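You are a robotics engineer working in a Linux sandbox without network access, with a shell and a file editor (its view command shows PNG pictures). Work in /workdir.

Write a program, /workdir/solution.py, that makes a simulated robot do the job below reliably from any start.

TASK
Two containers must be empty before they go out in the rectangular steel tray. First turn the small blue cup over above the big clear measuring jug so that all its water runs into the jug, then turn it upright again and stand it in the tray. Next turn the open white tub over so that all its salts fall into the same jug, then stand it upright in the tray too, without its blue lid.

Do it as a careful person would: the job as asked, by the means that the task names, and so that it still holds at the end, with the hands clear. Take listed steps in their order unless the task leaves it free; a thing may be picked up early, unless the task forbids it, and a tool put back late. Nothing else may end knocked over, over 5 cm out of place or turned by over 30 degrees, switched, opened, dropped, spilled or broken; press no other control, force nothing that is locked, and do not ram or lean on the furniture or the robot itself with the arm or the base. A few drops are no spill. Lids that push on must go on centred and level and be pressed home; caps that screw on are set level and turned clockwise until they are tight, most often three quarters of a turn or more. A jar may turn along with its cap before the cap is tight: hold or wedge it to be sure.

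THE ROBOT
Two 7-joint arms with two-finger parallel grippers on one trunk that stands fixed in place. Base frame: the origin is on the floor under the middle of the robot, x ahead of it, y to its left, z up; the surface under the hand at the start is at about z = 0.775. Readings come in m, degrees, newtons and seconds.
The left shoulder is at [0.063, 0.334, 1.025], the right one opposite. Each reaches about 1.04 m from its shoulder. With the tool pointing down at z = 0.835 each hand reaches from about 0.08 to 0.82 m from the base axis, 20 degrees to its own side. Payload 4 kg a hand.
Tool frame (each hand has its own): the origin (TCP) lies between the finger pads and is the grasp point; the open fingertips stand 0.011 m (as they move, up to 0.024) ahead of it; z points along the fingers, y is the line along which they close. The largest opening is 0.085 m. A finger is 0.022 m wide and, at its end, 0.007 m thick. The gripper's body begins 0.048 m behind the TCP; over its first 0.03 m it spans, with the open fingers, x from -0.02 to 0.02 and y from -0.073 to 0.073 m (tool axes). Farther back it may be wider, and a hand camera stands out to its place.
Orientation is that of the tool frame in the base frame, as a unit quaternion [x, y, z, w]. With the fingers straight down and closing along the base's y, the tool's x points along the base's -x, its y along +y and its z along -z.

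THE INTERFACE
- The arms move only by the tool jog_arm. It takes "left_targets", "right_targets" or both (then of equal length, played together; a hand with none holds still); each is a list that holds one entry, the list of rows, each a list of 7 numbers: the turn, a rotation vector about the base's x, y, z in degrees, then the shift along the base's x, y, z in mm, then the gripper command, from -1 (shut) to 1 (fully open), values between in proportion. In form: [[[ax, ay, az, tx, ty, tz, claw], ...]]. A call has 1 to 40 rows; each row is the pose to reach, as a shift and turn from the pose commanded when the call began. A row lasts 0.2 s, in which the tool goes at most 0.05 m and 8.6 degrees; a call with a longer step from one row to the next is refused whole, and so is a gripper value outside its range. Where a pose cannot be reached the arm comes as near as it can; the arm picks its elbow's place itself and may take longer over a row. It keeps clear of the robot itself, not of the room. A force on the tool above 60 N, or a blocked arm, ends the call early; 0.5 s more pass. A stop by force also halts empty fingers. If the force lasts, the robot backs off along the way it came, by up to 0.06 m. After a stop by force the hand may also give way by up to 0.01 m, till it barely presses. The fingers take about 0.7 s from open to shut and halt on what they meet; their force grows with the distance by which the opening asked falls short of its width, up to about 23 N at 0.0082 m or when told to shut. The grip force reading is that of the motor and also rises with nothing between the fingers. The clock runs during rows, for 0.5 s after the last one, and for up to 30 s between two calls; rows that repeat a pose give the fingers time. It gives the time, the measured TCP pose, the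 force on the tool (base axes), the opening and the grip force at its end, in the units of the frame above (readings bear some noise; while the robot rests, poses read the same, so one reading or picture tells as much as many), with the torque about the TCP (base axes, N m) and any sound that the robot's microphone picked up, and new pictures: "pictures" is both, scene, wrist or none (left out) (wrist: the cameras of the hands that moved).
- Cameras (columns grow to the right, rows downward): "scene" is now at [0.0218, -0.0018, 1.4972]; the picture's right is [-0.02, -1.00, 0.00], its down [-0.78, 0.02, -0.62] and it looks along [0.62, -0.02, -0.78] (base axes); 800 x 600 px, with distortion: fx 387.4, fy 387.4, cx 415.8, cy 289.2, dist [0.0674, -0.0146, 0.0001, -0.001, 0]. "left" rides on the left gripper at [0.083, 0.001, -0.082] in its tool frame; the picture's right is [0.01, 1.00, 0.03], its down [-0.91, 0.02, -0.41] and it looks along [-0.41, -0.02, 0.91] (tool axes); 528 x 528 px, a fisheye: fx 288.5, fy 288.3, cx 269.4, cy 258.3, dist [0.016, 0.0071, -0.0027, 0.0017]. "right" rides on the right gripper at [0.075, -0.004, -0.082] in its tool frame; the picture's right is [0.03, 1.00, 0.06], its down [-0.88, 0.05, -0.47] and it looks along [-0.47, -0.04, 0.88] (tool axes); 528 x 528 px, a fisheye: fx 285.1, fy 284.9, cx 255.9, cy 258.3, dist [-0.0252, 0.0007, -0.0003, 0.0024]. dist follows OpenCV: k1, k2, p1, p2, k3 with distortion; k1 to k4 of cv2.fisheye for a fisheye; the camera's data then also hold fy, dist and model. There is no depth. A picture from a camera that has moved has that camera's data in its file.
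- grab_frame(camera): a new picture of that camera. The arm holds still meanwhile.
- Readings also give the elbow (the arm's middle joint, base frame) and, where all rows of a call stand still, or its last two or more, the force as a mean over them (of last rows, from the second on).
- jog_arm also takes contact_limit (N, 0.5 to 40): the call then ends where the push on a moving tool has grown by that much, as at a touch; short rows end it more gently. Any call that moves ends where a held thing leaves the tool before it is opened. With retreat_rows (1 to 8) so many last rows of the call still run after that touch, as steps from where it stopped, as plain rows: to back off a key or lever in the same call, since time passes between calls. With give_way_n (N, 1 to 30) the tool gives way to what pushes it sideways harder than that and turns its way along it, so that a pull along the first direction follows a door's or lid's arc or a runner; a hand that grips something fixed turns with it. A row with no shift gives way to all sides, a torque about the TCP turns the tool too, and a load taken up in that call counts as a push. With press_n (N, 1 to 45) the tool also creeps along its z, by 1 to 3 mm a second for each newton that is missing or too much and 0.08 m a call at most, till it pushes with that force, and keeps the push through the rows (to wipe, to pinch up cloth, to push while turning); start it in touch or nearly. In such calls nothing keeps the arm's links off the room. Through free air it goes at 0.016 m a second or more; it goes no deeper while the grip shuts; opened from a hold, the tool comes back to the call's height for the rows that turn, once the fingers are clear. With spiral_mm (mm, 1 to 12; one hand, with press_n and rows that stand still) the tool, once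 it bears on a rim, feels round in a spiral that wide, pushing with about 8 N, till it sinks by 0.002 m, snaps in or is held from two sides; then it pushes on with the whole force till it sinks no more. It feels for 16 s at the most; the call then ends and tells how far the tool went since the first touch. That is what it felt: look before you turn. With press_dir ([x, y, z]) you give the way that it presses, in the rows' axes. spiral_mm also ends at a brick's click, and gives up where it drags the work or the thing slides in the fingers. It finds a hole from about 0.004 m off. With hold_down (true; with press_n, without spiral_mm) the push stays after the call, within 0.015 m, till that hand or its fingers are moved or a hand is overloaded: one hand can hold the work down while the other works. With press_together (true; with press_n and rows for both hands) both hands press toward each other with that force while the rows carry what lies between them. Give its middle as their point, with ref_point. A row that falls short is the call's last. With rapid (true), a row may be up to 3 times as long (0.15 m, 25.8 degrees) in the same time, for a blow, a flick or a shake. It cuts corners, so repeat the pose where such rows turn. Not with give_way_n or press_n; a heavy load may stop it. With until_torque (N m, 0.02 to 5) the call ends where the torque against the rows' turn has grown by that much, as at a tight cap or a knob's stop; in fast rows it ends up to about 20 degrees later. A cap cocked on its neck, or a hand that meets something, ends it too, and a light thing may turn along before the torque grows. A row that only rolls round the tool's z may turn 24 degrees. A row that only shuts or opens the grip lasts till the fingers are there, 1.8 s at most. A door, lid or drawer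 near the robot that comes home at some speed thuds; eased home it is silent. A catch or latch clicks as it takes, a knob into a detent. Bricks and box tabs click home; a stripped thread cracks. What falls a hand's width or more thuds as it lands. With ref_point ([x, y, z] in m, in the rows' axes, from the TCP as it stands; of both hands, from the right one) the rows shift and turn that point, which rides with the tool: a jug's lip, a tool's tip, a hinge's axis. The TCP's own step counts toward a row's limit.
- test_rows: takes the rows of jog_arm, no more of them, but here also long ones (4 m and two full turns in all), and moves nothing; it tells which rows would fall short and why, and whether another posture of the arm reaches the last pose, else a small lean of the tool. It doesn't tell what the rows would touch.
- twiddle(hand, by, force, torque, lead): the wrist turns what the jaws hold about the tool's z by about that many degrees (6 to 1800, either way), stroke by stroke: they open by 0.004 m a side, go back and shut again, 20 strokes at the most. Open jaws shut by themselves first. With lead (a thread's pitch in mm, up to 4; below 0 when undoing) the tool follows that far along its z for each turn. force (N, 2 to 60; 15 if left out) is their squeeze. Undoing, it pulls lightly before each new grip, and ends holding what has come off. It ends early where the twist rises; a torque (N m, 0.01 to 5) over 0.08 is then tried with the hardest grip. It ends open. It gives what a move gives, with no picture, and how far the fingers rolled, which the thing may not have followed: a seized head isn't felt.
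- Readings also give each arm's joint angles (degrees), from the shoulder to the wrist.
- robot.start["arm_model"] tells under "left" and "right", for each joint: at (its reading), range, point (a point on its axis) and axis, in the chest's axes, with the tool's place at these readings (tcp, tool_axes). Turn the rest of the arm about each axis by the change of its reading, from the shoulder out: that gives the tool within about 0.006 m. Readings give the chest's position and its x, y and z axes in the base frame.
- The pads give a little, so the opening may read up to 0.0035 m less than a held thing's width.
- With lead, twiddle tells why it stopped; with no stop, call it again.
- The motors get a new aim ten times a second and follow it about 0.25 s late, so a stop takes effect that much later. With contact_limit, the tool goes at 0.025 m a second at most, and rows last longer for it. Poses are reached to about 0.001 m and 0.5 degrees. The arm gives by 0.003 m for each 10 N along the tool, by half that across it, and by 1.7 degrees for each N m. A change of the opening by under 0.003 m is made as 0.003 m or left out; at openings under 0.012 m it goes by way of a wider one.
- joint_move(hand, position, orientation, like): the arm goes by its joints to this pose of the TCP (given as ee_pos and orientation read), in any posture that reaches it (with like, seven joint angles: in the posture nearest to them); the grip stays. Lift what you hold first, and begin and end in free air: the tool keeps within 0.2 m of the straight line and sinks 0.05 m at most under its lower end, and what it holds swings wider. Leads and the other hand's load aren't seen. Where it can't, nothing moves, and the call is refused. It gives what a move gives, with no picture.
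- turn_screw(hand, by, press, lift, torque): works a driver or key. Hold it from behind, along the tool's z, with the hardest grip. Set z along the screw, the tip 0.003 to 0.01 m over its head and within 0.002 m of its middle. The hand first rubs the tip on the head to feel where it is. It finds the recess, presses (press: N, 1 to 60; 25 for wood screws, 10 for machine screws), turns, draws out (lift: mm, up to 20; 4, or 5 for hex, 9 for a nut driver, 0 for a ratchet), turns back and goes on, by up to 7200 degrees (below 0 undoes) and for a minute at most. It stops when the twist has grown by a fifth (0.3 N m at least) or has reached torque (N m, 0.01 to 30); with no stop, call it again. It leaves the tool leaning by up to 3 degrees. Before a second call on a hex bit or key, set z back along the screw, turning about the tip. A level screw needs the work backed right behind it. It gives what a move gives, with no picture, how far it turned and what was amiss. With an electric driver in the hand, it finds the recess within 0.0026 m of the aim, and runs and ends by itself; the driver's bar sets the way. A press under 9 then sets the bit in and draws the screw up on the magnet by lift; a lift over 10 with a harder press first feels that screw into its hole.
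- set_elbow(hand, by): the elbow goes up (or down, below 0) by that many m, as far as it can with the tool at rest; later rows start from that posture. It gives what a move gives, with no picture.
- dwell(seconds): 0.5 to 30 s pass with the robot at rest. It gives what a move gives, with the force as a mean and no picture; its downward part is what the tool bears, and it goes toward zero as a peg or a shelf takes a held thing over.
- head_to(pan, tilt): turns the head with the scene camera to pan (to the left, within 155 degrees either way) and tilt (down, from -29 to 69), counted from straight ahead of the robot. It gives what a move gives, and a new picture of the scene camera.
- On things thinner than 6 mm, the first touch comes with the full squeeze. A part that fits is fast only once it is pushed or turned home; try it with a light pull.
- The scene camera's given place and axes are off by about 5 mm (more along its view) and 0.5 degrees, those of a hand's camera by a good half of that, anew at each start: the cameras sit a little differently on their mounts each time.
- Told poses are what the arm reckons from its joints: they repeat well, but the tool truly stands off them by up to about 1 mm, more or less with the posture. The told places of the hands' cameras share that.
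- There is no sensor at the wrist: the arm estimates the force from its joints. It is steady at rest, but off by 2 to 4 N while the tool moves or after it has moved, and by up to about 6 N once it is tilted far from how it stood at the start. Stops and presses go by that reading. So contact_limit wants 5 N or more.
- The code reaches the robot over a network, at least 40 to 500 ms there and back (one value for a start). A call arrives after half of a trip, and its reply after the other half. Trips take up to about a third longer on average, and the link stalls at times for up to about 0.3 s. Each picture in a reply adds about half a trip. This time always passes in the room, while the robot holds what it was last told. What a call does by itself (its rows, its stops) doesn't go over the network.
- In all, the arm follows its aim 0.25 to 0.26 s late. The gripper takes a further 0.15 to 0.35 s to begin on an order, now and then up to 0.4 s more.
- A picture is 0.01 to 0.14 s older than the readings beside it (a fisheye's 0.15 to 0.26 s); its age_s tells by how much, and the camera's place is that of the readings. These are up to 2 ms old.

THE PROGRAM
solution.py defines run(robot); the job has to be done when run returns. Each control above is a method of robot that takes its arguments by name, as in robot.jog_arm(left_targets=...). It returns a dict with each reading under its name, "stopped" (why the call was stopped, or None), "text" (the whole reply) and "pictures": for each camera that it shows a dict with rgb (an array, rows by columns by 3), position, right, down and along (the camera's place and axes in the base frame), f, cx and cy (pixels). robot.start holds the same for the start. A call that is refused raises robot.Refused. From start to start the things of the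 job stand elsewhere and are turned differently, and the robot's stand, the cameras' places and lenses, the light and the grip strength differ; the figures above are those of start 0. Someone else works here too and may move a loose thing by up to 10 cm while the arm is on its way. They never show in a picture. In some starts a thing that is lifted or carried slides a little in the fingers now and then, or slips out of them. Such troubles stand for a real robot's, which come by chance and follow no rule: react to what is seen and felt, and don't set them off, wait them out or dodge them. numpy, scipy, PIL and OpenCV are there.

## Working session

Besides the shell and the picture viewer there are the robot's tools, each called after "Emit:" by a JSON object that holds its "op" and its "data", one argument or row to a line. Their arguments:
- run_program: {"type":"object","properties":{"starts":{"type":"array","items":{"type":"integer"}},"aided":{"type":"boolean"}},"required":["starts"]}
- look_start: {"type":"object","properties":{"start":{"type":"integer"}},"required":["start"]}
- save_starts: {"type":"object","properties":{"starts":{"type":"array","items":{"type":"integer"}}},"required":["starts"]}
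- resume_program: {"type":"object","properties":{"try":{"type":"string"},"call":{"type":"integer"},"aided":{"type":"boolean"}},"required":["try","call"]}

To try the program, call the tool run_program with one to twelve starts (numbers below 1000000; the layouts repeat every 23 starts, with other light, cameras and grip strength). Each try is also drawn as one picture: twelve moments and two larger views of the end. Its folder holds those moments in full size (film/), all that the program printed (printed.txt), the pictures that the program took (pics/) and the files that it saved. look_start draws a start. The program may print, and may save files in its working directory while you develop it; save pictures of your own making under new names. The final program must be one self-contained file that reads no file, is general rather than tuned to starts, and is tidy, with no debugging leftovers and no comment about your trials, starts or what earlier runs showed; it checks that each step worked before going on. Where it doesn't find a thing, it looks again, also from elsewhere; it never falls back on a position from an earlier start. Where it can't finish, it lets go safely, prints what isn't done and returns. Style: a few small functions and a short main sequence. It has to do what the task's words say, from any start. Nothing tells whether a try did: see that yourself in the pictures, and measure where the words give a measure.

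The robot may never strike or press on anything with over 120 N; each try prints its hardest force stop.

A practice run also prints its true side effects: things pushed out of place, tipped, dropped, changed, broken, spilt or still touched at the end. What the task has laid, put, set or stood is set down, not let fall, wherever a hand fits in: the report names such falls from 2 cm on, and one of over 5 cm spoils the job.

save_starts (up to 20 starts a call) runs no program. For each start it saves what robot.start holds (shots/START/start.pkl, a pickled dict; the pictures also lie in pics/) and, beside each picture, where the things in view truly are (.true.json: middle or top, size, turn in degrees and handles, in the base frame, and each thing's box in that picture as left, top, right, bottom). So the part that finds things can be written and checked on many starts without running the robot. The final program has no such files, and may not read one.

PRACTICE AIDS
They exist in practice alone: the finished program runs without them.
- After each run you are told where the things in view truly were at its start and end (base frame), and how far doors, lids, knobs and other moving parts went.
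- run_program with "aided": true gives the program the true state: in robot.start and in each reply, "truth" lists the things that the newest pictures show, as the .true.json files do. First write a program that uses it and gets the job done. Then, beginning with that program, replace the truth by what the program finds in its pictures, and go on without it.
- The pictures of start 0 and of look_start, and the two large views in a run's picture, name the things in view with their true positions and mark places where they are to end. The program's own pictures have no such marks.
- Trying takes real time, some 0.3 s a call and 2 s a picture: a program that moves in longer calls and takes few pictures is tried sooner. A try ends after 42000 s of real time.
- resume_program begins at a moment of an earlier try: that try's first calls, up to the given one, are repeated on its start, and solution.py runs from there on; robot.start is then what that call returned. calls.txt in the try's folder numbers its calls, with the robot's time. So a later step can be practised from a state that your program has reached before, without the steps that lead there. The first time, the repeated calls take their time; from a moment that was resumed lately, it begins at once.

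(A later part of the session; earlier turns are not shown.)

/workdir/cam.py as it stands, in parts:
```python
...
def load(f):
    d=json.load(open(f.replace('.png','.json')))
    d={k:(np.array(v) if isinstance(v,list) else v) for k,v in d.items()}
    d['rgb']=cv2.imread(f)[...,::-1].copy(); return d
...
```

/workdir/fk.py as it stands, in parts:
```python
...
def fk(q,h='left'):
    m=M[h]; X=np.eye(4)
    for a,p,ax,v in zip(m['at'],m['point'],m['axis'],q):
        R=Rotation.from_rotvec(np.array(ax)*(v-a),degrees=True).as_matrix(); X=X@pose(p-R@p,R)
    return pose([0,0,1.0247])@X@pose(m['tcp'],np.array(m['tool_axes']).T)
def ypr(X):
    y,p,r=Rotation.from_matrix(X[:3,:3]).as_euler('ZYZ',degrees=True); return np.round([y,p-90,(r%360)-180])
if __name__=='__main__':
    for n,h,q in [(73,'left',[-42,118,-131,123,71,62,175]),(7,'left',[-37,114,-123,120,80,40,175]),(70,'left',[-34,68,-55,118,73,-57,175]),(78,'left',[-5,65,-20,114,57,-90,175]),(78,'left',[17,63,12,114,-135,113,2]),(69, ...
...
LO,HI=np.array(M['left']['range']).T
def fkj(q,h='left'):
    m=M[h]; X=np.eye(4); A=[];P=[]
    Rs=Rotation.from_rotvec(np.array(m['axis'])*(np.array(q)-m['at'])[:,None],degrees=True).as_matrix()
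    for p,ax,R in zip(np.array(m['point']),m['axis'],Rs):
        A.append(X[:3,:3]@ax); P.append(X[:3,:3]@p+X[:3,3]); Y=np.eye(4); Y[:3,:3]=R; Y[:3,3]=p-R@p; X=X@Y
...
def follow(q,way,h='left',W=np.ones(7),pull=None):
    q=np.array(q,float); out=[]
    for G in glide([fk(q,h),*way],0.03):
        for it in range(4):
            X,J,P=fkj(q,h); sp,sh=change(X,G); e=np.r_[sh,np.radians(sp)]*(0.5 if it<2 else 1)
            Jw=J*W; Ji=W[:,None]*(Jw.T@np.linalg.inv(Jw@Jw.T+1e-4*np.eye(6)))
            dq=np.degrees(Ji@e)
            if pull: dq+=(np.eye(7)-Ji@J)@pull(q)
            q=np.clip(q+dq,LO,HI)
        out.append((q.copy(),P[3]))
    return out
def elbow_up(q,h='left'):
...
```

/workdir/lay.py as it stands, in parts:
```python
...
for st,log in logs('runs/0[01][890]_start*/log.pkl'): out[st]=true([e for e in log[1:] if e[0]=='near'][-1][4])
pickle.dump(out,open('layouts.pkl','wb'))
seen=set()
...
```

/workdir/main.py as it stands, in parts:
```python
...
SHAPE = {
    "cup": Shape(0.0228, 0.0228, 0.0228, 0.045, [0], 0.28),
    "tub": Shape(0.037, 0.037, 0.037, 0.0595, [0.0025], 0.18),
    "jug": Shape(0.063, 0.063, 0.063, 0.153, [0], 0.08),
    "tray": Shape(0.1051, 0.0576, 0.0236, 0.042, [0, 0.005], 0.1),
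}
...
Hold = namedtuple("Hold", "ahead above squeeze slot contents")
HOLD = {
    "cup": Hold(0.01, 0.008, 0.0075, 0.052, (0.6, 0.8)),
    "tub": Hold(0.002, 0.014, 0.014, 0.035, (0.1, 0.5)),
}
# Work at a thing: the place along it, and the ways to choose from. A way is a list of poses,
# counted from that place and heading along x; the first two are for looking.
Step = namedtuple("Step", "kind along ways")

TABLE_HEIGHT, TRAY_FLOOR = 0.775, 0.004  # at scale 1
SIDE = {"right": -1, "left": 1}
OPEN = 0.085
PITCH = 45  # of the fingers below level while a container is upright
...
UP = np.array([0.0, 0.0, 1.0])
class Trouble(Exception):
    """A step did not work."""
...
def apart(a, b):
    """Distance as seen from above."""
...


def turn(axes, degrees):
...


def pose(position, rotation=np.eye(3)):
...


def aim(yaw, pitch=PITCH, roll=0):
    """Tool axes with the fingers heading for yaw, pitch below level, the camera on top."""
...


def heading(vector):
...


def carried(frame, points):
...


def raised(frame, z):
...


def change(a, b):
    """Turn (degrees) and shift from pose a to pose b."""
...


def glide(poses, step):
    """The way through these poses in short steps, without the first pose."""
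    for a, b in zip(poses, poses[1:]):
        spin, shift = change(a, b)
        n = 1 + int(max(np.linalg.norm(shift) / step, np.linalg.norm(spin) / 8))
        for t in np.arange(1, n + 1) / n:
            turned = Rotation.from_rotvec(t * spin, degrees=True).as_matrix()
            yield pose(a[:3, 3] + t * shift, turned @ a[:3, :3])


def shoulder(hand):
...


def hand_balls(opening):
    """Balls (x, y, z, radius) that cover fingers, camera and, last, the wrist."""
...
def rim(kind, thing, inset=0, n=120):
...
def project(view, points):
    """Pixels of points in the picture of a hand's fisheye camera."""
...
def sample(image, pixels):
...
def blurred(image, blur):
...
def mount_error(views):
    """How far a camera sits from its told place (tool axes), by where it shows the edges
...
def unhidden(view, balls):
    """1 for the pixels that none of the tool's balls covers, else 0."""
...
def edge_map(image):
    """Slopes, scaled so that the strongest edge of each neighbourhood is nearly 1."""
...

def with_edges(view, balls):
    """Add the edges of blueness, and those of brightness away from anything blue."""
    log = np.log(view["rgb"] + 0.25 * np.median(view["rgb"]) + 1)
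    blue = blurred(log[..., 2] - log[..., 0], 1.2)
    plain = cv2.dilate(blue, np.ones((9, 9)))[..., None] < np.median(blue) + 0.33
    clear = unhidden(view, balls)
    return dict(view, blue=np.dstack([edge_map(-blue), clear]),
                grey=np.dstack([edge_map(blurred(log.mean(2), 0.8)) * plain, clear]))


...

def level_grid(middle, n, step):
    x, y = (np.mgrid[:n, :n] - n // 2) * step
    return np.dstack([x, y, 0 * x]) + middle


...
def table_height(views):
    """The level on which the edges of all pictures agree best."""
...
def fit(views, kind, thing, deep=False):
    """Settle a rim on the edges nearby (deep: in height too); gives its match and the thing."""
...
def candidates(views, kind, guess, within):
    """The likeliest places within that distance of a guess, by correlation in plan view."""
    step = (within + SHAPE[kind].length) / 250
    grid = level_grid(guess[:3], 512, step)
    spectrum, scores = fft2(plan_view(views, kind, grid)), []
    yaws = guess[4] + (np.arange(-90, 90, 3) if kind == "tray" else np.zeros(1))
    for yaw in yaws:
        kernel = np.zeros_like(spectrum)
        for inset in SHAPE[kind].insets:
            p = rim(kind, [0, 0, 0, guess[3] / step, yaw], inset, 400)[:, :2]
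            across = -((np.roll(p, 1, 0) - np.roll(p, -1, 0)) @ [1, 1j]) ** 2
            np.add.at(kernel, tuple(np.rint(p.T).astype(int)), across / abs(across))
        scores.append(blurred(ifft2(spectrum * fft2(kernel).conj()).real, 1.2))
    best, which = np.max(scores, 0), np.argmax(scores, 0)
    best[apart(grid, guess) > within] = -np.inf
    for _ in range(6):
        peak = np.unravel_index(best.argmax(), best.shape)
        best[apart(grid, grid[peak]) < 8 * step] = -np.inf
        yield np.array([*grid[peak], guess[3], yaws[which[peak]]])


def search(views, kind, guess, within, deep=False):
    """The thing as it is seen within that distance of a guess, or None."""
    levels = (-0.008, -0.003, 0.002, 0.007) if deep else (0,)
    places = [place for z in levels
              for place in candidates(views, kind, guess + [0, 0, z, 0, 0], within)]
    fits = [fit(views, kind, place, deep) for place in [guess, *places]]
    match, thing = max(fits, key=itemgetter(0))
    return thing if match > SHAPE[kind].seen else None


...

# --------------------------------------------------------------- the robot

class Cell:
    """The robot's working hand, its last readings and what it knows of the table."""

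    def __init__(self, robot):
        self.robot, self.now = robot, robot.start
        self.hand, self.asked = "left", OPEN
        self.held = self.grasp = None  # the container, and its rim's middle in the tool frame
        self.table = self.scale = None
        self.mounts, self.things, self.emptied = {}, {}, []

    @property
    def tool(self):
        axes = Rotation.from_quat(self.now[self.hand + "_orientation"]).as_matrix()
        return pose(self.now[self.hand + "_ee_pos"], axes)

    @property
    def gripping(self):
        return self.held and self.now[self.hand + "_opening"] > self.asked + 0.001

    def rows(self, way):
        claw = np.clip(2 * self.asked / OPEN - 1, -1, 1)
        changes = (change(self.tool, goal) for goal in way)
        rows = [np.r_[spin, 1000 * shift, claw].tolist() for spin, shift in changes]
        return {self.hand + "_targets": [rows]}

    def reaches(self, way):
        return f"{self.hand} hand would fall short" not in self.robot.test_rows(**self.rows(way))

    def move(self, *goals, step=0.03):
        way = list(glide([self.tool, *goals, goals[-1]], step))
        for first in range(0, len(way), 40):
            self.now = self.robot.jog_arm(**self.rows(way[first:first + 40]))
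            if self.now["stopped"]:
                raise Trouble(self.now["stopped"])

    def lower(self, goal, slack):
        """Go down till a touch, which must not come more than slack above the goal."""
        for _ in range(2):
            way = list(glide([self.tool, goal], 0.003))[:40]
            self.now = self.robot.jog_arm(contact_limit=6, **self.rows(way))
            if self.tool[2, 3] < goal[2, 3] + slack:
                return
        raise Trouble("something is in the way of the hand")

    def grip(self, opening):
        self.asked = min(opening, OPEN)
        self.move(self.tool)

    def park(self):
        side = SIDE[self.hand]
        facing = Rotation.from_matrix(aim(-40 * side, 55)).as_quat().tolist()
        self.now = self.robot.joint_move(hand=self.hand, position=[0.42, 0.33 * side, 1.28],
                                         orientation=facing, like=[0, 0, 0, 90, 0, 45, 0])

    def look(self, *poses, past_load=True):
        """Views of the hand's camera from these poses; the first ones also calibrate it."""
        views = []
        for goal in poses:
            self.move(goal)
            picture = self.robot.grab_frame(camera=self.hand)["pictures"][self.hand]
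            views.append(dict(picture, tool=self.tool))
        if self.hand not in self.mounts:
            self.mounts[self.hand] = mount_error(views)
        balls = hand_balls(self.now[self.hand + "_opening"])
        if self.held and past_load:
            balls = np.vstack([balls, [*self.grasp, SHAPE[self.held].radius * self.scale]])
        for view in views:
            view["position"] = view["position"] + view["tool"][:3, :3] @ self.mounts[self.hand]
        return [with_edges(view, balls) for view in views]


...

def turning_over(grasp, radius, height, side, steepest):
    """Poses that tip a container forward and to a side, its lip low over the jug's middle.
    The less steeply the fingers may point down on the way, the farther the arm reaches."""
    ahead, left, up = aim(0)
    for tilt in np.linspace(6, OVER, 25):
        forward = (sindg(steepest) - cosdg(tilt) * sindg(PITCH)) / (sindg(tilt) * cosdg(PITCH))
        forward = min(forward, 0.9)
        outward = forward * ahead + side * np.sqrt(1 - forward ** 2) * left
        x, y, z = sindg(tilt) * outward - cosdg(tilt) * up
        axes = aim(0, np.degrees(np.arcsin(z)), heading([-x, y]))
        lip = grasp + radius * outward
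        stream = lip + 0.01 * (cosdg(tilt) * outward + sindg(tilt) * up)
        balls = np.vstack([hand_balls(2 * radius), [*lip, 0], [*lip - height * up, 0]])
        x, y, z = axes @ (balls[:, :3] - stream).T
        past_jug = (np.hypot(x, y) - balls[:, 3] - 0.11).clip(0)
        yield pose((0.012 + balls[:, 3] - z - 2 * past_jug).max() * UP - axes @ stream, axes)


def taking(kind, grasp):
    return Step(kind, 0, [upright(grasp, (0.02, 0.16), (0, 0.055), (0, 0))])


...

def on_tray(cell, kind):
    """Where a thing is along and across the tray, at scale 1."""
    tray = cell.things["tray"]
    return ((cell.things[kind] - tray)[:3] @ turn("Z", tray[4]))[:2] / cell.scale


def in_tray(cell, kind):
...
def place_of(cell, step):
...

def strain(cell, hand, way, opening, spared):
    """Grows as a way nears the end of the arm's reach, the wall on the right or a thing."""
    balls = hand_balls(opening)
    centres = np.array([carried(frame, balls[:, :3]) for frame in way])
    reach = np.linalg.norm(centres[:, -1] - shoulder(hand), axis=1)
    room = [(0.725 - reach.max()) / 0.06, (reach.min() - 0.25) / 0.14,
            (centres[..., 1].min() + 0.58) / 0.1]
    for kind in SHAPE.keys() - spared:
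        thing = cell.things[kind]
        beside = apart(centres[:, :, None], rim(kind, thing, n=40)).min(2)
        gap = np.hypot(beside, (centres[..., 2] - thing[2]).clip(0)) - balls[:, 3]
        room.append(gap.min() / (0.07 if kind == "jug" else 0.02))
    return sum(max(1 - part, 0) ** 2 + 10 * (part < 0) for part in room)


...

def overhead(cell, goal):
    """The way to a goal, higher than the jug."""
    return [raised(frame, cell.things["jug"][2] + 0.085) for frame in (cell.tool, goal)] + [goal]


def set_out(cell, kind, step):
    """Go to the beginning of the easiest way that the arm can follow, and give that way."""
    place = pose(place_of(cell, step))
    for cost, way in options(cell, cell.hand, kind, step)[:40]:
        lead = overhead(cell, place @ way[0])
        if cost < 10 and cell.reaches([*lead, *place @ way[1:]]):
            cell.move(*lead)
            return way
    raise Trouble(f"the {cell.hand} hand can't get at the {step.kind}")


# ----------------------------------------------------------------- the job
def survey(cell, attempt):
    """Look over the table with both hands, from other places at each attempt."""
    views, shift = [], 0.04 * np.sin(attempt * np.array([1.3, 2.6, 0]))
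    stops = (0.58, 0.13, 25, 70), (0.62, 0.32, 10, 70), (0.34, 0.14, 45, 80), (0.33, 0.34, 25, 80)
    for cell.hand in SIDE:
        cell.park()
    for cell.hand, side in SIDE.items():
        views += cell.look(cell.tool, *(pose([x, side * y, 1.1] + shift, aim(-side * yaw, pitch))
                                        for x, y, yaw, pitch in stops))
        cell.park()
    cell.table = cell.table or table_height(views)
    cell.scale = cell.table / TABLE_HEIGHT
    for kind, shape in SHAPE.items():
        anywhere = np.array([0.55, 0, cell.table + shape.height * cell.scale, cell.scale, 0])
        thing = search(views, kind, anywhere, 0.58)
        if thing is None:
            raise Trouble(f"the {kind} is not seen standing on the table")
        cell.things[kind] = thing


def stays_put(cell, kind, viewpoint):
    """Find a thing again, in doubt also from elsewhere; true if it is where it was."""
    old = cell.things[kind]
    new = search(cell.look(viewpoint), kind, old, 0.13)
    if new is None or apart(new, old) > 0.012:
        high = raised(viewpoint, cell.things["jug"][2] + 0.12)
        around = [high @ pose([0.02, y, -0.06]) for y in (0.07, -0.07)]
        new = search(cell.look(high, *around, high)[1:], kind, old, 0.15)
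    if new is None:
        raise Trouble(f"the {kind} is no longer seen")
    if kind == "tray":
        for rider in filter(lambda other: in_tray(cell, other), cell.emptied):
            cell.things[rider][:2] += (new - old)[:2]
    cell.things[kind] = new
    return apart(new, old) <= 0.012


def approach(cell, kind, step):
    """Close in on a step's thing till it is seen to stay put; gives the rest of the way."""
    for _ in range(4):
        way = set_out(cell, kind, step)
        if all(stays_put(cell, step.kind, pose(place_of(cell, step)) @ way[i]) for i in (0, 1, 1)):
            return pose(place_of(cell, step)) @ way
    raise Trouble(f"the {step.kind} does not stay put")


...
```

```bash
cd /workdir && cp main.py main_v1.py && python3 - <<'E'
s=open('main.py').read()
def rep(a,b):
    global s
    assert s.count(a)==1,(a,s.count(a)); s=s.replace(a,b)
def cut(a,b,new):
    global s
    i=s.index(a); j=s.index(b,i) if b else len(s); s=s[:i]+new+s[j:]
rep('0.0595, [0.0025], 0.18)','0.0595, [0.0022], 0.18)')
rep('0.045, [0], 0.28)','0.045, [0], 0.27)')
rep('0.153, [0], 0.08)','0.153, [0], 0.07)')
cut('HOLD = {','TABLE_HEIGHT, TRAY','''HOLD = {
    "cup": Hold(0.01, 0.01, 0.0075, 0.052, (0.7, 0.88)),
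    "tub": Hold(0.002, 0.016, 0.014, 0.035, (0.5, 0.65)),
}
# Work at a thing: the place along it, how far the hand had best head inward of the arm, and
# the ways to choose from. A way is a list of poses, counted from that place and heading
# along x; the first two are for looking.
Step = namedtuple("Step", "kind along inward ways")

''')
cut('def with_edges','def level_grid','''def with_edges(view, shading):
    """Add the edges of blueness, and those of brightness away from anything blue, without
    that part of the soft shading."""
    log = np.log(view["rgb"] + 0.25 * np.median(view["rgb"]) + 1)
    blue = blurred(log[..., 2] - log[..., 0], 1.2)
    grey = blurred(log.mean(2), 0.8) - shading * blurred(log.mean(2), 4)
    plain = cv2.dilate(blue, np.ones((9, 9)))[..., None] < np.median(blue) + 0.33
    return dict(view, blue=edge_map(-blue), grey=edge_map(grey) * plain, clear=np.ones_like(blue))


def edges_at(view, kind, points):
    """Pixels, edges and weights (near and unhidden counts most) of a grid of points."""
    pixels = project(view, points)
    weight = sample(view["clear"], pixels) / ((points - view["position"]) ** 2).sum(-1)
    return pixels, sample(view["blue" if kind == "cup" else "grey"], pixels), weight


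''')
rep('''    step = (within + SHAPE[kind].length) / 250
    grid = level_grid(guess[:3], 512, step)
''','''    n = 512 if within > 0.2 else 256
    step = 2.05 * (within + SHAPE[kind].length) / n
    grid = level_grid(guess[:3], n, step)
''')
cut('    fits = [fit(views','# --------------------------------------------------------------- the robot','''    match, thing = fit(views, kind, guess, deep)
    best = max((fit(views, kind, place, deep) for place in places), key=itemgetter(0))
    if best[0] > 1.3 * match:
        match, thing = best
    return thing if match > SHAPE[kind].seen else None


def in_fingers(view, kind, grasp, scale):
    """Where the rim's middle of a held container is (tool frame), and whether grains or a
    waterline show in it."""
    level = pose([0, 0, 0], aim(0)) @ np.linalg.inv(view["tool"])
    axes = {axis: level[:3, :3] @ view[axis] for axis in ("right", "down", "along")}
    view = dict(view, position=carried(level, view["position"]), **axes)
    thing = search([view], kind, np.r_[aim(0) @ grasp, scale, 0], 0.02, deep=True)
    if thing is None:
        raise Trouble(f"the {kind} is not seen in the fingers")
    low = thing - [0, 0, 0.75 * SHAPE[kind].height * scale, 0, 0]
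    rings = [rim(kind, low * [1, 1, 1, part, 1]) for part in np.linspace(*HOLD[kind].contents)]
    grey = blurred(view["rgb"].mean(2) + 1, 1)
    darker = sample(1 - grey / blurred(grey, 4), project(view, np.array(rings)))
    return thing[:3] @ aim(0), np.median(darker.max(0)) > 0.06


''')
rep('levels = (-0.008, -0.003, 0.002, 0.007) if deep else (0,)','levels = np.arange(-0.025, 0.012, 0.005) if deep else [0]')
rep('    for _ in range(6):\n        peak','    for _ in range(6 if within > 0.05 else 2):\n        peak')
cut('class Cell:','def turning_over','''class Cell:
    """The robot's working hand, its last readings and what it knows of the table."""

    def __init__(self, robot):
        self.robot, self.now = robot, robot.start
        self.hand, self.asked = "left", OPEN
        self.held = self.grasp = None  # the container, and its rim's middle in the tool frame
        self.home = self.full = None  # the pose it was taken from, and whether contents show
        self.table = self.scale = None
        self.mounts, self.things, self.emptied = {}, {}, []
        self.failures = dict.fromkeys(SIDE, 0)

    @property
    def tool(self):
        axes = Rotation.from_quat(self.now[self.hand + "_orientation"]).as_matrix()
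        return pose(self.now[self.hand + "_ee_pos"], axes)

    @property
    def opening(self):
        return self.now[self.hand + "_opening"]

    @property
    def gripping(self):
        return self.held and self.opening > self.asked + 0.001

    def rows(self, way):
        claw = 2 * self.asked / OPEN - 1
        changes = (change(self.tool, goal) for goal in way)
        rows = [np.r_[spin, 1000 * shift, claw].tolist() for spin, shift in changes]
        return {self.hand + "_targets": [rows]}

    def reaches(self, way):
        return "would fall short" not in self.robot.test_rows(**self.rows(way))["text"]

    def move(self, *goals, step=0.04, rapid=False):
        way = list(glide([self.tool, *goals, goals[-1]], step, 20 if rapid else 8))
        for first in range(0, len(way), 40):
            self.now = self.robot.jog_arm(rapid=rapid, **self.rows(way[first:first + 40]))
            if self.now["stopped"]:
                raise Trouble(self.now["stopped"])
        if self.held and not self.gripping:
            raise Trouble(f"the {self.held} is not felt in the fingers")

    def lower(self, goal, slack):
        """Go down till a touch, which must not come more than slack above the goal."""
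        for _ in range(2):
            way = list(glide([self.tool, goal], 0.0035, 8))[:40]
            self.now = self.robot.jog_arm(contact_limit=6, **self.rows(way))
            if self.tool[2, 3] < goal[2, 3] + slack:
                return
        raise Trouble("something is in the way of the hand")

    def grip(self, opening):
        self.asked = min(opening, OPEN)
        self.move(self.tool)

    def rise(self):
        if self.tool[2, 3] < 1.09:
            self.move(raised(self.tool, 1.1))

    def park(self):
        self.rise()
        side = SIDE[self.hand]
        facing = Rotation.from_matrix(aim(-40 * side, 55)).as_quat().tolist()
        self.now = self.robot.joint_move(hand=self.hand, position=[0.42, 0.33 * side, 1.28],
                                         orientation=facing, like=[0, 0, 0, 90, 0, 45, 0])

    def look(self, *poses):
        """Views of the hand's camera from these poses. The first ones also calibrate it, and
        each shows how a held container sits in the fingers."""
        views = []
        for goal in poses:
            self.move(goal)
            picture = self.robot.grab_frame(camera=self.hand)["pictures"][self.hand]
            views.append(with_edges(dict(picture, tool=self.tool), 0.7 if self.held else 0))
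        if self.hand not in self.mounts:
            self.mounts[self.hand] = mount_error(views)
        for view in views:
            view["position"] = view["position"] + view["tool"][:3, :3] @ self.mounts[self.hand]
            balls = hand_balls(self.opening)
            if self.held:
                self.grasp, self.full = in_fingers(view, self.held, self.grasp, self.scale)
                balls = np.vstack([balls, [*self.grasp, SHAPE[self.held].radius * self.scale]])
            view["clear"] = unhidden(view, balls)
        return views


# ---------------------------------------------------------------- planning

def best_grasp(kind):
    return [HOLD[kind].ahead, 0, HOLD[kind].above] @ aim(0)


def upright(grasp, *offsets):
    """Poses that put the rim's middle so far (back, up) from a place."""
    return [pose([-back, 0, up] - aim(0) @ grasp, aim(0)) for back, up in offsets]


''')
rep('''def glide(poses, step):
    """The way through these poses in short steps, without the first pose."""''','''def glide(poses, step, angle):
    """The way through these poses in short steps and turns, without the first pose."""''')
rep('np.linalg.norm(spin) / 8))','np.linalg.norm(spin) / angle))')
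rep('[*lip - height * up, 0]])','[*lip - height * up, 0.01]])')
cut('def taking','def on_tray','''def taking(cell, kind):
    return Step(kind, 0, 15, [upright(cell.grasp, (0.02, 0.16), (0, 0.055), (0, 0))])


def pouring(cell, kind):
    radius, height = SHAPE[kind].radius * cell.scale, SHAPE[kind].height * cell.scale
    looks = upright(cell.grasp, (0.14, height + 0.055), (0.11, height + 0.03))
    return Step("jug", 0, 40, [
        [*looks, *turning_over(cell.grasp, radius, height, SIDE[cell.hand], steepest)]
        for steepest in (90, 60, 52, PITCH)])


def standing(cell, kind):
    """The cup goes to the tray's end nearer the jug, and the second container opposite."""
    others = [other for other in cell.emptied if other != kind and in_tray(cell, other)]
    end = -on_tray(cell, others[0])[0] if others else on_tray(cell, "jug")[0]
    z = (SHAPE[kind].height - SHAPE["tray"].height + TRAY_FLOOR) * cell.scale
    way = [pose([-0.1, 0, 0.17], aim(0, 75)), pose([-0.08, 0, 0.11], aim(0, 75)),
           *upright(cell.grasp, (0, z + 0.06), (0, z - 0.008))]
    return Step("tray", np.copysign(HOLD[kind].slot, end), 15, [way])


''')
cut('def strain','def overhead','''def strain(cell, way, opening, spared):
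    """Grows as a way nears the end of the arm's reach, the wall on the right or a thing."""
    balls = hand_balls(opening)
    centres = np.array([carried(frame, balls[:, :3]) for frame in way])
    reach = np.linalg.norm(centres[:, -1] - shoulder(cell.hand), axis=1)
    room = [(0.725 - reach.max()) / 0.06, (reach.min() - 0.25) / 0.14,
            (centres[..., 1].min() + 0.58) / 0.1]
    for kind in SHAPE.keys() - spared:
        thing = cell.things[kind]
        beside = apart(centres[:, :, None], rim(kind, thing, n=24)).min(2)
        gap = np.hypot(beside, (centres[..., 2] - thing[2]).clip(0)) - balls[:, 3]
        room.append(gap.min() / (0.07 if kind == "jug" else 0.02))
    return sum(max(1 - part, 0) ** 2 + 10 * (part < 0) for part in room)


def options(cell, kind, step):
    """The step's ways at all headings, each with its cost, the easiest first."""
    place, side, found = place_of(cell, step), SIDE[cell.hand], []
    opening = OPEN if step.kind == kind else 2 * SHAPE[kind].radius * cell.scale
    easiest = heading(place - shoulder(cell.hand)) - side * step.inward
    for (rank, way), yaw in product(enumerate(step.ways), np.arange(-126, 31, 6) * side):
        way = pose([0, 0, 0], turn("Z", yaw)) @ way
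        cost = strain(cell, pose(place) @ way, opening, {kind, step.kind})
        found.append((cost + 0.1 * rank + ((yaw - easiest) / 100) ** 2, way))
    return sorted(found, key=itemgetter(0))


''')
rep('cell.things["jug"][2] + 0.085)','cell.things["jug"][2] + 0.1)')
rep('options(cell, cell.hand, kind, step)[:40]','options(cell, kind, step)[:40]')
rep('''    raise Trouble(f"the {cell.hand} hand can't''','''    cell.failures[cell.hand] += 1
    raise Trouble(f"the {cell.hand} hand can't''')
cut('    cell.table = cell.table or','def stays_put','''    if len(cell.things) < len(SHAPE):
        cell.things, cell.table = {}, table_height(views)
        cell.scale = cell.table / TABLE_HEIGHT
    for kind, shape in SHAPE.items():
        anywhere = np.array([0.55, 0, cell.table + shape.height * cell.scale, cell.scale, 0])
        thing = search(views, kind, anywhere, 0.58)
        if thing is not None:
            cell.things[kind] = thing
        elif kind not in cell.things:
            raise Trouble(f"the {kind} is not seen standing on the table")


''')
cut('def approach',None,'''def approach(cell, kind, plan):
    """Close in on a step's thing till it and the grasp are seen to stay put; gives the way."""
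    for _ in range(5):
        step, planned = plan(cell, kind), cell.grasp
        way = set_out(cell, kind, step)
        if all(stays_put(cell, step.kind, pose(place_of(cell, step)) @ way[i])
               and np.linalg.norm(planned - cell.grasp) < 0.006 for i in (0, 1, 1)):
            return pose(place_of(cell, step)) @ way @ pose(planned - cell.grasp)
    raise Trouble(f"the {step.kind} does not stay put")


def choose_hand(cell, kind):
    """Go on with the hand that has the easier work with a container."""
    plans = {taking: 4, standing: 1} | ({} if kind in cell.emptied else {pouring: 2})
    last, cost = cell.hand, {}
    for cell.hand in SIDE:
        cost[cell.hand] = 5 * cell.failures[cell.hand] + sum(
            weight * options(cell, kind, plan(cell, kind))[0][0] for plan, weight in plans.items())
    cell.hand, easier = last, min(cost, key=cost.get)
    if easier != last:
        cell.park()
        cell.hand = easier


def take(cell, kind):
    cell.grasp = best_grasp(kind)
    choose_hand(cell, kind)
    *_, above, around = approach(cell, kind, taking)
    cell.move(above)
    cell.lower(around, 0.004)
    cell.grip(2 * SHAPE[kind].radius * cell.scale - HOLD[kind].squeeze)
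    cell.held = kind
    cell.look(cell.tool)
    cell.home = cell.tool @ pose(cell.grasp)


def release(cell):
    """Open the fingers just enough to draw them up past what stands between them."""
    cell.held = cell.home = None
    cell.grip(cell.opening + 0.014)
    cell.move(pose(0.05 * UP) @ cell.tool, step=0.015)
    cell.asked = OPEN


def let_go(cell):
    """Free the hand; a container that it still holds is stood back where it was taken."""
    if cell.gripping and cell.home is not None:
        down = pose(-0.008 * UP) @ cell.home @ pose(-cell.grasp)
        cell.move(*overhead(cell, pose(0.07 * UP) @ down))
        cell.lower(down, 0.04)
    release(cell)


def pour(cell, kind):
    """Turn the held container over above the jug, till it looks empty. One that has slid far
    in the fingers is first put down and taken anew."""
    for _ in range(4):
        _, start, *tipping = approach(cell, kind, pouring)
        if np.linalg.norm(cell.grasp - best_grasp(kind)) > 0.017:
            let_go(cell)
            take(cell, kind)
            continue
        cell.move(tipping[0], step=0.025)
        cell.move(*tipping[1:], *[tipping[-1]] * 9, *tipping[-2::-1], start, rapid=True)
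        cell.look(start)
        if not cell.full:
            cell.emptied.append(kind)
            return
    raise Trouble(f"the {kind} is not empty yet")


def stand_in_tray(cell, kind):
    viewpoint, _, above, down = approach(cell, kind, standing)
    cell.move(above)
    cell.lower(down, 0.02)
    cell.things[kind][:2] = carried(cell.tool, cell.grasp)[:2]
    cell.things[kind][2] = cell.table + (TRAY_FLOOR + SHAPE[kind].height) * cell.scale
    release(cell)
    for placed in cell.emptied:
        stays_put(cell, placed, viewpoint)
        if not in_tray(cell, placed):
            raise Trouble(f"the {placed} does not stand in the tray")


def left_to_do(cell):
    return [kind for kind in HOLD if kind not in cell.emptied or not in_tray(cell, kind)]


def run(robot):
    cell = Cell(robot)
    for attempt in range(5):
        try:
            if cell.held:
                let_go(cell)
            survey(cell, attempt)
            for kind in left_to_do(cell):
                take(cell, kind)
                if kind not in cell.emptied:
                    pour(cell, kind)
                stand_in_tray(cell, kind)
            cell.rise()
            return
        except (Trouble, robot.Refused) as trouble:
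            print(f"Attempt {attempt + 1} ended: {trouble}")
            with suppress(Trouble, robot.Refused):
                let_go(cell)
                cell.rise()
    for kind in left_to_do(cell):
        print(f"Not done: the {kind} is not", "in the tray" if kind in cell.emptied else "emptied")
''')
open('main.py','w').write(s)
E
grep -n "test_rows" -r runs/011_start69/solution.py exp*.py | head -4; awk 'length>100' main.py
```

```text
runs/011_start69/solution.py:327:        return f"{self.hand} hand would fall short" not in self.robot.test_rows(**self.rows(way))
runs/011_start69/solution.py:644:            if name=='test_rows': _note('test',r['text'][:230].replace('\n',' | '))
```

```bash
cd /workdir && python3 - <<'E'
s=open('main.py').read()
a='''        cell.move(*tipping[1:], *[tipping[-1]] * 9, *tipping[-2::-1], start, rapid=True)
'''
b='''        cell.move(*tipping[1:], rapid=True)
        cell.robot.dwell(seconds=1.5)
        cell.move(*tipping[::-1], rapid=True)
'''
assert a in s; open('main.py','w').write(s.replace(a,b))
E
cat > mock.py <<'E'
import sys,pickle,main,time
from fk import *
PARK=[33,-12,44,81,-18,85,50]
def ik(q,G,h):
    lim=0
    for it in range(6):
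        X,J,P=fkj(q,h); sp,sh=change(X,G); e=np.r_[sh,np.radians(sp)]
        if np.linalg.norm(sh)<.0004 and np.linalg.norm(sp)<.1: break
        e*=.5 if it==0 else 1
        for _ in range(2):
            dq=np.degrees(J.T@np.linalg.solve(J@J.T+1e-4*np.eye(6),e)); bad=((q<=LO)&(dq<0))|((q>=HI)&(dq>0))
            if not bad.any(): break
            J=J*~bad
        q=np.clip(q+dq*min(1,20/abs(dq).max()),LO,HI)
    return q,X,P,np.linalg.norm(sh)<.003 and np.linalg.norm(sp)<2
class Robot:
    class Refused(Exception): pass
    def __init__(s,T,z,sc,rng,jit=0,verbose=False):
        s.T={k:v.copy() for k,v in T.items()}; s.z,s.s,s.rng,s.v=z,sc,rng,verbose
        s.q={h:np.array(PARK,float) for h in SIDE}; s.open=dict.fromkeys(SIDE,.085); s.t=0; s.held=None; s.trace=[]; s.tests=0; s.fails=0; s.short=0
        s.start=s.read(); s.hook=None
    def read(s,stopped=None):
        r={'stopped':stopped,'clock':s.t}
        for h in SIDE:
            X=fk(s.q[h],h); r[h+'_ee_pos']=X[:3,3]; r[h+'_orientation']=Rotation.from_matrix(X[:3,:3]).as_quat(); r[h+'_opening']=s.open[h]
        return r
    def way(s,kw):
        h='left' if 'left_targets' in kw else 'right'; X=fk(s.q[h],h); R=np.array(kw[h+'_targets'][0]); assert len(R)<=40
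        return h,X,R,[pose(X[:3,3]+r[3:6]/1000,Rotation.from_rotvec(r[:3],degrees=True).as_matrix()@X[:3,:3]) for r in R]
    def test_rows(s,**kw):
        h,X,R,W=s.way(kw); q=s.q[h]; s.tests+=1
        for G in glide([X,*W],.05,10):
            q,X,P,ok=ik(q,G,h)
            if not ok: s.fails+=1; return {'text':'would fall short'}
        return {'text':'ok'}
    def jog_arm(s,**kw):
        h,X,R,W=s.way(kw); a=(R[-1,6]+1)/2*.085
        for G in W:
            s.q[h],X,P,ok=ik(s.q[h],G,h); s.short+=not ok; s.trace.append((h,s.q[h],X,P,s.open[h],s.held,kw.get('rapid')))
            if s.held: s.T[s.held][:3]=carried(X,s.g)
            if s.hook and (why:=s.hook(s,h,X)): s.open[h]=a; return s.read(why)
            if s.held and 'contact_limit' in kw and s.T[s.held][2]<s.z+(SHAPE[s.held].height+.003)*s.s: break
        s.t+=.2*len(W)+.7; s.open[h]=a
        for k in HOLD:
            d=2*SHAPE[k].radius*s.s-.002
            if np.linalg.norm(s.T[k][:3]-X[:3,3])<.035:
                if a<d: s.open[h]=d; s.held=k; s.g=carried(np.linalg.inv(X),s.T[k][:3])
                else: s.held=None
        if s.v: print('%.0f'%s.t,h,len(W),X[:3,3].round(2),ypr(X),s.q[h].round().astype(int),P[3].round(2),s.held)
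        return s.read()
    def joint_move(s,hand,**kw): s.q[hand]=np.array(PARK,float); s.t+=4; return s.read()
    def set_elbow(s,hand,by): s.q[hand]=elbow_up(s.q[hand],hand); s.t+=2; return s.read()
    def dwell(s,seconds): s.t+=seconds+.5; return s.read()
    def grab_frame(s,camera): s.t+=.7; return {'pictures':{camera:{'position':np.zeros(3)}}}
def play(R):
    main.with_edges=lambda v,k:v; main.mount_error=lambda v:np.zeros(3); main.unhidden=lambda *a:0; main.table_height=lambda v:R.z
    main.search=lambda V,k,g,w,deep=False: np.r_[R.T[k][:2],g[2:4],R.T[k][4]] if apart(R.T[k],g)<w else None
    main.in_fingers=lambda v,k,g,sc:(R.g.copy(),False)
    main.run(R)
def report(st,R):
    Q=np.array([t[1] for t in R.trace]); P=np.array([t[3] for t in R.trace]); rap=np.array([bool(t[6]) for t in R.trace])
    lim=((Q<=LO+.5)|(Q>=HI-.5)).sum(0); J=R.T['jug']
    arm=np.concatenate([P[:,3]*(1-a)+P[:,5]*a for a in np.linspace(0,1,5)])
    gap=(np.hypot((apart(arm,J)-.07).clip(0),(arm[:,2]-J[2]).clip(0))-.05).min()
    hands=''.join(t[0][0] for k in HOLD for t in [next((t for t in R.trace if t[5]==k),'--')])
    same=[a[0]==b[0] for a,b in zip(R.trace,R.trace[1:])]
    print(st,hands,'t%.0f fail%d short%d'%(R.t,R.fails,R.short),'lim',{i+1:int(n) for i,n in enumerate(lim) if n},'elbow z%.2f y%.2f..%.2f'%(P[:,3,2].min(),P[:,3,1].min(),P[:,3,1].max()),'jug%.2f'%gap,'pour q6 %d'%(Q[rap,5].min() if rap.any() else 0),flush=True)
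if __name__=='__main__':
    Ls=pickle.load(open('layouts.pkl','rb')); seed=int(sys.argv[1]); out={}
    for st in ([int(a) for a in sys.argv[2:]] or range(23)):
        T,z,sc=Ls[st]; rng=np.random.default_rng(seed*100+st); R=Robot(T,z,z/.775,rng,verbose=len(sys.argv)==3)
        for k in R.T: R.T[k][2]=z+SHAPE[k].height*R.s
        if seed:
            k=rng.choice(list(T))
            while 1:
                a=rng.uniform(0,360); R.T[k][:2]=T[k][:2]+.09*np.array([cosdg(a),sindg(a)])
                if R.T[k][0]>min(T[k][0],.24) and all(apart(R.T[k],T[o])>SHAPE[k].length+SHAPE[o].length+.02 for o in T if o!=k): break
        play(R); report(st,R); out[st]=R.trace
    pickle.dump(out,open('trace%d.pkl'%seed,'wb'))
E
sed -i 's/glide(\[fk(q,h),\*way\],0.03)/glide([fk(q,h),*way],0.03,8)/' fk.py; export OMP_NUM_THREADS=1 OPENBLAS_NUM_THREADS=1; time python3 mock.py 0
```

```text
0 ll t181 fail0 short0 lim {7: 10} elbow z1.25 y-0.41..0.56 jug0.19 pour q6 27
1 ll t180 fail0 short0 lim {} elbow z1.26 y-0.41..0.45 jug0.11 pour q6 45
2 ll t180 fail0 short0 lim {} elbow z0.89 y-0.41..0.66 jug0.19 pour q6 -1
3 rl t187 fail0 short0 lim {6: 6} elbow z1.26 y-0.41..0.55 jug0.07 pour q6 52
4 lr t181 fail0 short0 lim {6: 5} elbow z1.23 y-0.41..0.45 jug0.07 pour q6 54
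5 rl t188 fail0 short0 lim {6: 4, 7: 19} elbow z1.27 y-0.41..0.55 jug0.17 pour q6 54
6 ll t180 fail2 short2 lim {6: 2, 7: 17} elbow z0.90 y-0.41..0.70 jug0.17 pour q6 -34
7 lr t184 fail0 short0 lim {6: 6, 7: 10} elbow z1.26 y-0.41..0.54 jug0.14 pour q6 60
8 ll t178 fail0 short0 lim {7: 7} elbow z1.16 y-0.41..0.52 jug0.19 pour q6 32
9 ll t178 fail0 short0 lim {7: 61} elbow z1.19 y-0.41..0.56 jug0.15 pour q6 42
10 rl t187 fail0 short3 lim {4: 3, 7: 11} elbow z1.08 y-0.41..0.71 jug0.10 pour q6 34
Attempt 1 ended: the right hand can't get at the tray
11 rr t256 fail1 short0 lim {5: 4} elbow z1.14 y-0.50..0.42 jug0.19 pour q6 -36
12 ll t177 fail0 short0 lim {} elbow z1.22 y-0.41..0.42 jug0.10 pour q6 48
13 ll t180 fail0 short0 lim {} elbow z0.85 y-0.41..0.74 jug0.19 pour q6 8
14 ll t178 fail0 short0 lim {} elbow z0.81 y-0.41..0.62 jug0.11 pour q6 6
15 ll t180 fail0 short0 lim {} elbow z1.19 y-0.41..0.65 jug0.07 pour q6 32
16 ll t179 fail0 short0 lim {} elbow z0.90 y-0.41..0.66 jug0.10 pour q6 -1
17 lr t182 fail0 short0 lim {6: 3, 7: 14} elbow z1.15 y-0.41..0.52 jug0.09 pour q6 41
Attempt 1 ended: the left hand can't get at the tray
18 lr t258 fail8 short0 lim {3: 1, 6: 4} elbow z1.20 y-0.66..0.41 jug0.11 pour q6 47
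19 rl t187 fail16 short0 lim {7: 24} elbow z0.91 y-0.41..0.75 jug0.19 pour q6 -46
20 ll t176 fail0 short0 lim {6: 3, 7: 32} elbow z1.18 y-0.41..0.61 jug0.12 pour q6 34
21 lr t183 fail0 short4 lim {4: 4, 6: 4} elbow z1.07 y-0.41..0.69 jug0.12 pour q6 25
22 ll t179 fail0 short0 lim {7: 6} elbow z1.17 y-0.41..0.48 jug0.19 pour q6 46
real	0m22.597s
user	0m22.356s
sys	0m0.096s
```

```bash
cd /workdir && export OMP_NUM_THREADS=1; for s in 14 11 18; do python3 mock.py 0 $s | awk '$3>2' | tail -n +9 | sed 's/  */ /g; s/\[ /[/g; s/\. / /g; s/\.\]/]/g' | awk '$3>9' | head -$([ $s = 14 ] && echo 14 || echo 6); echo; done
```

```text
49 left 23 [0.65 -0.28 0.88] [-12 45 -0] [64 66 25 44 14 40 -56] [0.24 -0.01 1.19] None
60 left 16 [0.67 -0.28 0.72] [-12 45 -0] [62 83 27 36 14 33 -64] [0.26 -0.04 1.07] None
67 left 17 [0.63 0.07 0.91] [-72 45 -0] [-29 63 -70 91 35 32 38] [0.38 0.52 1.22] cup
80 left 25 [0.67 -0.06 0.97] [-72 -17 -167] [-21 119 -104 82 -1 18 -49] [0.4 0.47 0.83] cup
87 left 26 [0.65 -0.04 0.88] [-72 50 -4] [-8 62 -58 78 33 32 27] [0.42 0.39 1.23] cup
93 left 11 [0.67 0.29 0.9 ] [-24 75 -0] [-21 46 -40 79 30 51 1] [0.34 0.44 1.32] cup
105 left 20 [0.75 0.26 0.72] [-24 45 0] [-9 62 -11 95 37 -20 -8] [0.43 0.39 1.22] cup
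114 left 18 [0.58 -0.27 0.89] [-66 45 0] [22 60 -44 73 50 19 -10] [0.4 0.2 1.24] None
125 left 16 [0.59 -0.29 0.73] [-66 45 0] [30 73 -30 68 54 4 -15] [0.41 0.14 1.15] None
132 left 16 [0.63 0.06 0.92] [-72 45 -0] [-29 66 -76 90 44 35 30] [0.39 0.52 1.2 ] tub
144 left 25 [0.68 -0.06 0.97] [-72 -17 -167] [-20 121 -108 81 13 19 -60] [0.4 0.47 0.81] tub
152 left 26 [0.64 -0.04 0.89] [-72 50 -4] [-10 64 -65 80 44 35 18] [0.43 0.41 1.21] tub
157 left 13 [0.7 0.4 0.9] [-42 75 -0] [-36 59 -60 65 42 67 27] [0.35 0.55 1.24] tub
169 left 20 [0.77 0.33 0.73] [-42 45 0] [-43 84 -62 77 52 22 32] [0.36 0.62 1.08] tub

51 right 15 [0.7 -0.35 0.9 ] [12 45 -0] [16 40 38 108 -106 37 111] [0.32 -0.26 1.35] None
62 right 16 [0.72 -0.35 0.74] [12 45 -0] [15 63 36 105 -133 47 129] [0.42 -0.24 1.21] None
69 right 14 [0.76 -0.14 0.93] [30 45 -0] [28 43 32 89 -85 33 87] [0.32 -0.2 1.33] cup
82 right 25 [0.88 -0.07 0.99] [30 -17 167] [24 73 24 75 -175 78 -14] [0.43 -0.17 1.14] cup
89 right 26 [0.87 -0.04 0.9 ] [30 45 8] [24 58 18 57 -52 29 40] [0.39 -0.19 1.24] cup
95 right 13 [0.56 0.19 0.92] [54 75 -0] [54 54 27 50 -27 66 22] [0.26 -0.06 1.27] cup

48 left 18 [0.27 -0.1 0.97] [-24 45 -0] [-46 -34 -109 118 6 18 -57] [-0.12 0.17 1.37] None
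59 left 16 [0.29 -0.11 0.81] [-24 45 -0] [-63 -54 -128 124 -2 -7 -63] [-0.11 0.03 1.27] None
66 left 18 [0.47 0.07 1.02] [-96 45 -0] [-152 -27 -144 99 -60 82 125] [0.22 0.23 1.4 ] cup
79 left 25 [0.45 -0.07 1.07] [-96 -17 -167] [-158 -54 -163 109 -107 117 -10] [0.37 0.18 1.27] cup
87 left 26 [0.44 -0.04 0.99] [-96 50 -4] [-144 -26 -157 100 -57 63 106] [0.2 0.21 1.4 ] cup
Attempt 1 ended: the left hand can't get at the tray
```

```bash
cd /workdir && python3 - <<'E'
s=open('main.py').read()
a=s[s.index('def set_out'):s.index('    cell.failures[cell.hand] += 1')]
b='''def set_out(cell, kind, step):
    """Go to the beginning of the easiest way that the arm can follow, and give that way."""
    place = pose(place_of(cell, step))
    for cost, way in options(cell, kind, step)[:20]:
        lead = overhead(cell, place @ way[0])
        if cost < 10 and cell.reaches(lead):
            cell.move(*lead)
            cell.lift_elbow()
            if cell.reaches(place @ way[1:]):
                return way
'''
s=s.replace(a,b)
s=s.replace('''    def rise(self):''','''    def lift_elbow(self):
        self.now = self.robot.set_elbow(hand=self.hand, by=0.3)

    def rise(self):''')
open('main.py','w').write(s)
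E
cat main.py > solution.py; cat >> solution.py <<'E'

def run(robot):
    import time
    c=Cell(robot)
    def say(t): print(t,'%.1f'%c.now['clock'],[int(q) for q in c.now['left_joint angles']],c.now['left_elbow'],c.now['left_ee_pos'],c.now['stopped'],'%.0f'%(time.time()%1e4))
    def up(by):
        try: c.now=robot.set_elbow(hand='left',by=by); say('elbow %g'%by); print([l for l in c.now['text'].split('\n') if not l.startswith(('left_','right_','chest','head','clock'))])
        except robot.Refused as e: print('refused',e)
    for c.hand in SIDE: c.park()
    say('park'); up(.3); up(.3)
    c.move(pose([.65,-.28,1.0],aim(-12))); say('a'); up(.3); up(.3)
    g=best_grasp('cup'); F=pose([.68,-.07,.9],turn('Z',-72)); far,near=F@upright(g,(.14,.1),(.11,.075))
    c.move(far); say('far'); up(.5); up(.3)
    W=F@list(turning_over(g,.0228,.045,1,90)); print(c.reaches([near,*W]))
    c.move(near,W[0]); say('w0')
    c.move(*W[1:],rapid=True); say('over')
    c.move(*W[::-1],rapid=True); say('back')
    c.move(pose([.3,.5,1.0],aim(-70,75))); say('tray'); up(.3)
E
export OMP_NUM_THREADS=1 OPENBLAS_NUM_THREADS=1; python3 mock.py 0
```

```text
0 ll t193 fail0 short0 lim {7: 19} elbow z1.25 y-0.41..0.56 jug0.19 pour q6 36
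1 ll t192 fail0 short0 lim {} elbow z1.25 y-0.41..0.42 jug0.11 pour q6 47
2 ll t192 fail0 short0 lim {} elbow z1.18 y-0.41..0.59 jug0.19 pour q6 45
3 rl t199 fail0 short0 lim {7: 5} elbow z1.26 y-0.41..0.49 jug0.07 pour q6 57
4 lr t193 fail0 short0 lim {} elbow z1.27 y-0.41..0.48 jug0.07 pour q6 47
5 rl t200 fail0 short0 lim {7: 7} elbow z1.26 y-0.41..0.55 jug0.17 pour q6 48
6 ll t192 fail0 short0 lim {} elbow z1.15 y-0.41..0.63 jug0.17 pour q6 30
Attempt 1 ended: the left hand can't get at the tray
Attempt 2 ended: the left hand can't get at the tray
Attempt 3 ended: the right hand can't get at the tray
Attempt 4 ended: the left hand can't get at the tray
Attempt 5 ended: the right hand can't get at the tray
Not done: the cup is not in the tray
Not done: the tub is not emptied
7 l- t465 fail63 short0 lim {2: 6, 3: 72, 6: 8, 7: 27} elbow z0.78 y-0.59..0.74 jug0.14 pour q6 -115
8 ll t190 fail0 short0 lim {} elbow z1.17 y-0.41..0.55 jug0.19 pour q6 33
9 ll t190 fail0 short0 lim {7: 18} elbow z1.20 y-0.41..0.56 jug0.15 pour q6 39
10 rl t199 fail0 short3 lim {4: 3} elbow z1.14 y-0.41..0.69 jug0.10 pour q6 36
Attempt 1 ended: the right hand can't get at the jug
11 rr t341 fail17 short4 lim {4: 5, 7: 8} elbow z1.14 y-0.44..0.41 jug0.19 pour q6 23
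Attempt 1 ended: the left hand can't get at the tray
12 lr t282 fail12 short0 lim {7: 19} elbow z0.84 y-0.41..0.68 jug0.10 pour q6 -89
Attempt 1 ended: the left hand can't get at the jug
13 ll t350 fail20 short0 lim {} elbow z1.21 y-0.41..0.52 jug0.19 pour q6 47
14 ll t190 fail0 short0 lim {} elbow z1.08 y-0.41..0.54 jug0.11 pour q6 41
15 ll t192 fail0 short0 lim {} elbow z1.19 y-0.41..0.67 jug0.07 pour q6 42
16 ll t191 fail0 short0 lim {} elbow z1.16 y-0.41..0.52 jug0.10 pour q6 36
Attempt 1 ended: the left hand can't get at the jug
17 lr t350 fail20 short0 lim {7: 5} elbow z1.14 y-0.48..0.41 jug0.08 pour q6 44
Attempt 1 ended: the left hand can't get at the tray
18 lr t308 fail20 short1 lim {1: 35, 3: 64} elbow z1.28 y-0.53..0.41 jug0.11 pour q6 39
19 rl t199 fail0 short0 lim {} elbow z1.21 y-0.48..0.57 jug0.19 pour q6 40
20 ll t188 fail0 short0 lim {} elbow z1.19 y-0.41..0.62 jug0.12 pour q6 37
Attempt 1 ended: the left hand can't get at the jug
21 lr t349 fail20 short4 lim {4: 4, 7: 32} elbow z1.13 y-0.66..0.41 jug0.08 pour q6 30
22 ll t191 fail0 short0 lim {} elbow z1.17 y-0.41..0.61 jug0.19 pour q6 39
```

Emit:
{"op": "run_program", "data": {
  "starts": [14],
  "aided": true
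}}

```text
start 14: the program ran to its end; ended at 50 s after 16 calls; force stops 0; side effects: none; picture: runs/012_start14/film.png
truly, at the start (base frame, m): blue dosing cup middle [0.684, -0.287, 0.709], turned -25.0 degrees; measuring jug middle [0.69, -0.077, 0.756], turned -18.0 degrees; dressing tray top [0.77, 0.3, 0.692], turned -98.0 degrees; salts tub middle [0.589, -0.287, 0.715], turned -83.0 degrees
truly, at the end (base frame, m): blue dosing cup middle [0.684, -0.287, 0.709], turned -25.0 degrees; measuring jug middle [0.69, -0.077, 0.756], turned -18.0 degrees; dressing tray top [0.77, 0.3, 0.692], turned -98.0 degrees; salts tub middle [0.589, -0.287, 0.715], turned -83.0 degrees
truly, parts that move: Sunday lid turns from 0 (shut) to 125 (open) degrees: -0 at the start, -0 to -0 on the way, -0 at the end; Saturday lid turns from 0 (shut) to 125 (open) degrees: -0 at the start, -0 to -0 on the way, -0 at the end; Friday lid turns from 0 (shut) to 125 (open) degrees: -0 at the start, -0 to -0 on the way, -0 at the end; Thursday lid turns from 0 (shut) to 125 (open) degrees: -0 at the start, -0 to -0 on the way, -0 at the end; Wednesday lid turns from 0 (shut) to 125 (open) degrees: -0 at the start, -0 to -0 on the way, -0 at the end; Tuesday lid turns from 0 (shut) to 125 (open) degrees: -0 at the start, -0 to -0 on the way, -0 at the end; Monday lid turns from 0 (shut) to 125 (open) degrees: -0 at the start, -0 to -0 on the way, -0 at the end
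park 11.5 [32, -12, 44, 80, -18, 85, 50] [-0.007, 0.382, 1.4371] [0.4204, 0.3299, 1.2799] None 5167
elbow 0.3 13.5 [1, -8, 22, 80, -27, 89, 57] [0.0031, 0.337, 1.4418] [0.42, 0.3301, 1.28] None 5169
['left hand out of reach, approached as far as the arm can: row 1']
elbow 0.3 14.4 [1, -8, 22, 80, -27, 89, 57] [0.0031, 0.337, 1.4418] [0.42, 0.33, 1.28] None 5170
['left hand out of reach, approached as far as the arm can: row 1']
a 19.2 [56, 60, 1, 32, 34, 57, -55] [0.264, 0.027, 1.2341] [0.6498, -0.2802, 0.9995] None 5175
elbow 0.3 20.2 [56, 60, 1, 32, 34, 57, -55] [0.2639, 0.0281, 1.2341] [0.6498, -0.28, 1.0] None 5177
['left hand out of reach, approached as far as the arm can: row 1']
elbow 0.3 21.2 [56, 60, 1, 32, 34, 57, -55] [0.2639, 0.0281, 1.2341] [0.6498, -0.28, 0.9999] None 5178
['left hand out of reach, approached as far as the arm can: row 1']
far 24.3 [-30, 58, -77, 84, 32, 42, 35] [0.3631, 0.5171, 1.2489] [0.6337, 0.0728, 0.9906] None 5181
refused 0.5 is not a number from -0.4 to 0.4
elbow 0.3 28.2 [-7, 36, -21, 85, -40, 45, 89] [0.307, 0.367, 1.364] [0.6336, 0.0726, 0.9899] None 5185
['left hand out of reach, approached as far as the arm can: row 1']
True
w0 30.1 [11, 42, -12, 74, -33, 42, 69] [0.338, 0.2781, 1.3362] [0.6514, -0.0376, 0.9598] None 5187
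over 36.4 [0, 64, -20, 86, -112, 78, -6] [0.439, 0.3359, 1.2072] [0.6769, -0.057, 1.0436] None 5195
back 42.4 [-6, 52, -52, 74, 15, 38, 36] [0.3859, 0.374, 1.2869] [0.6512, -0.0379, 0.9594] None 5201
tray 46.7 [-110, 31, -89, 109, 17, 71, 85] [-0.0249, 0.524, 1.3889] [0.2997, 0.5, 1.0003] None 5206
elbow 0.3 50.0 [-68, 7, -21, 110, -11, 69, 121] [0.073, 0.3781, 1.4429] [0.3, 0.5, 1.0] None 5209
['left hand out of reach, approached as far as the arm can: row 1']
```

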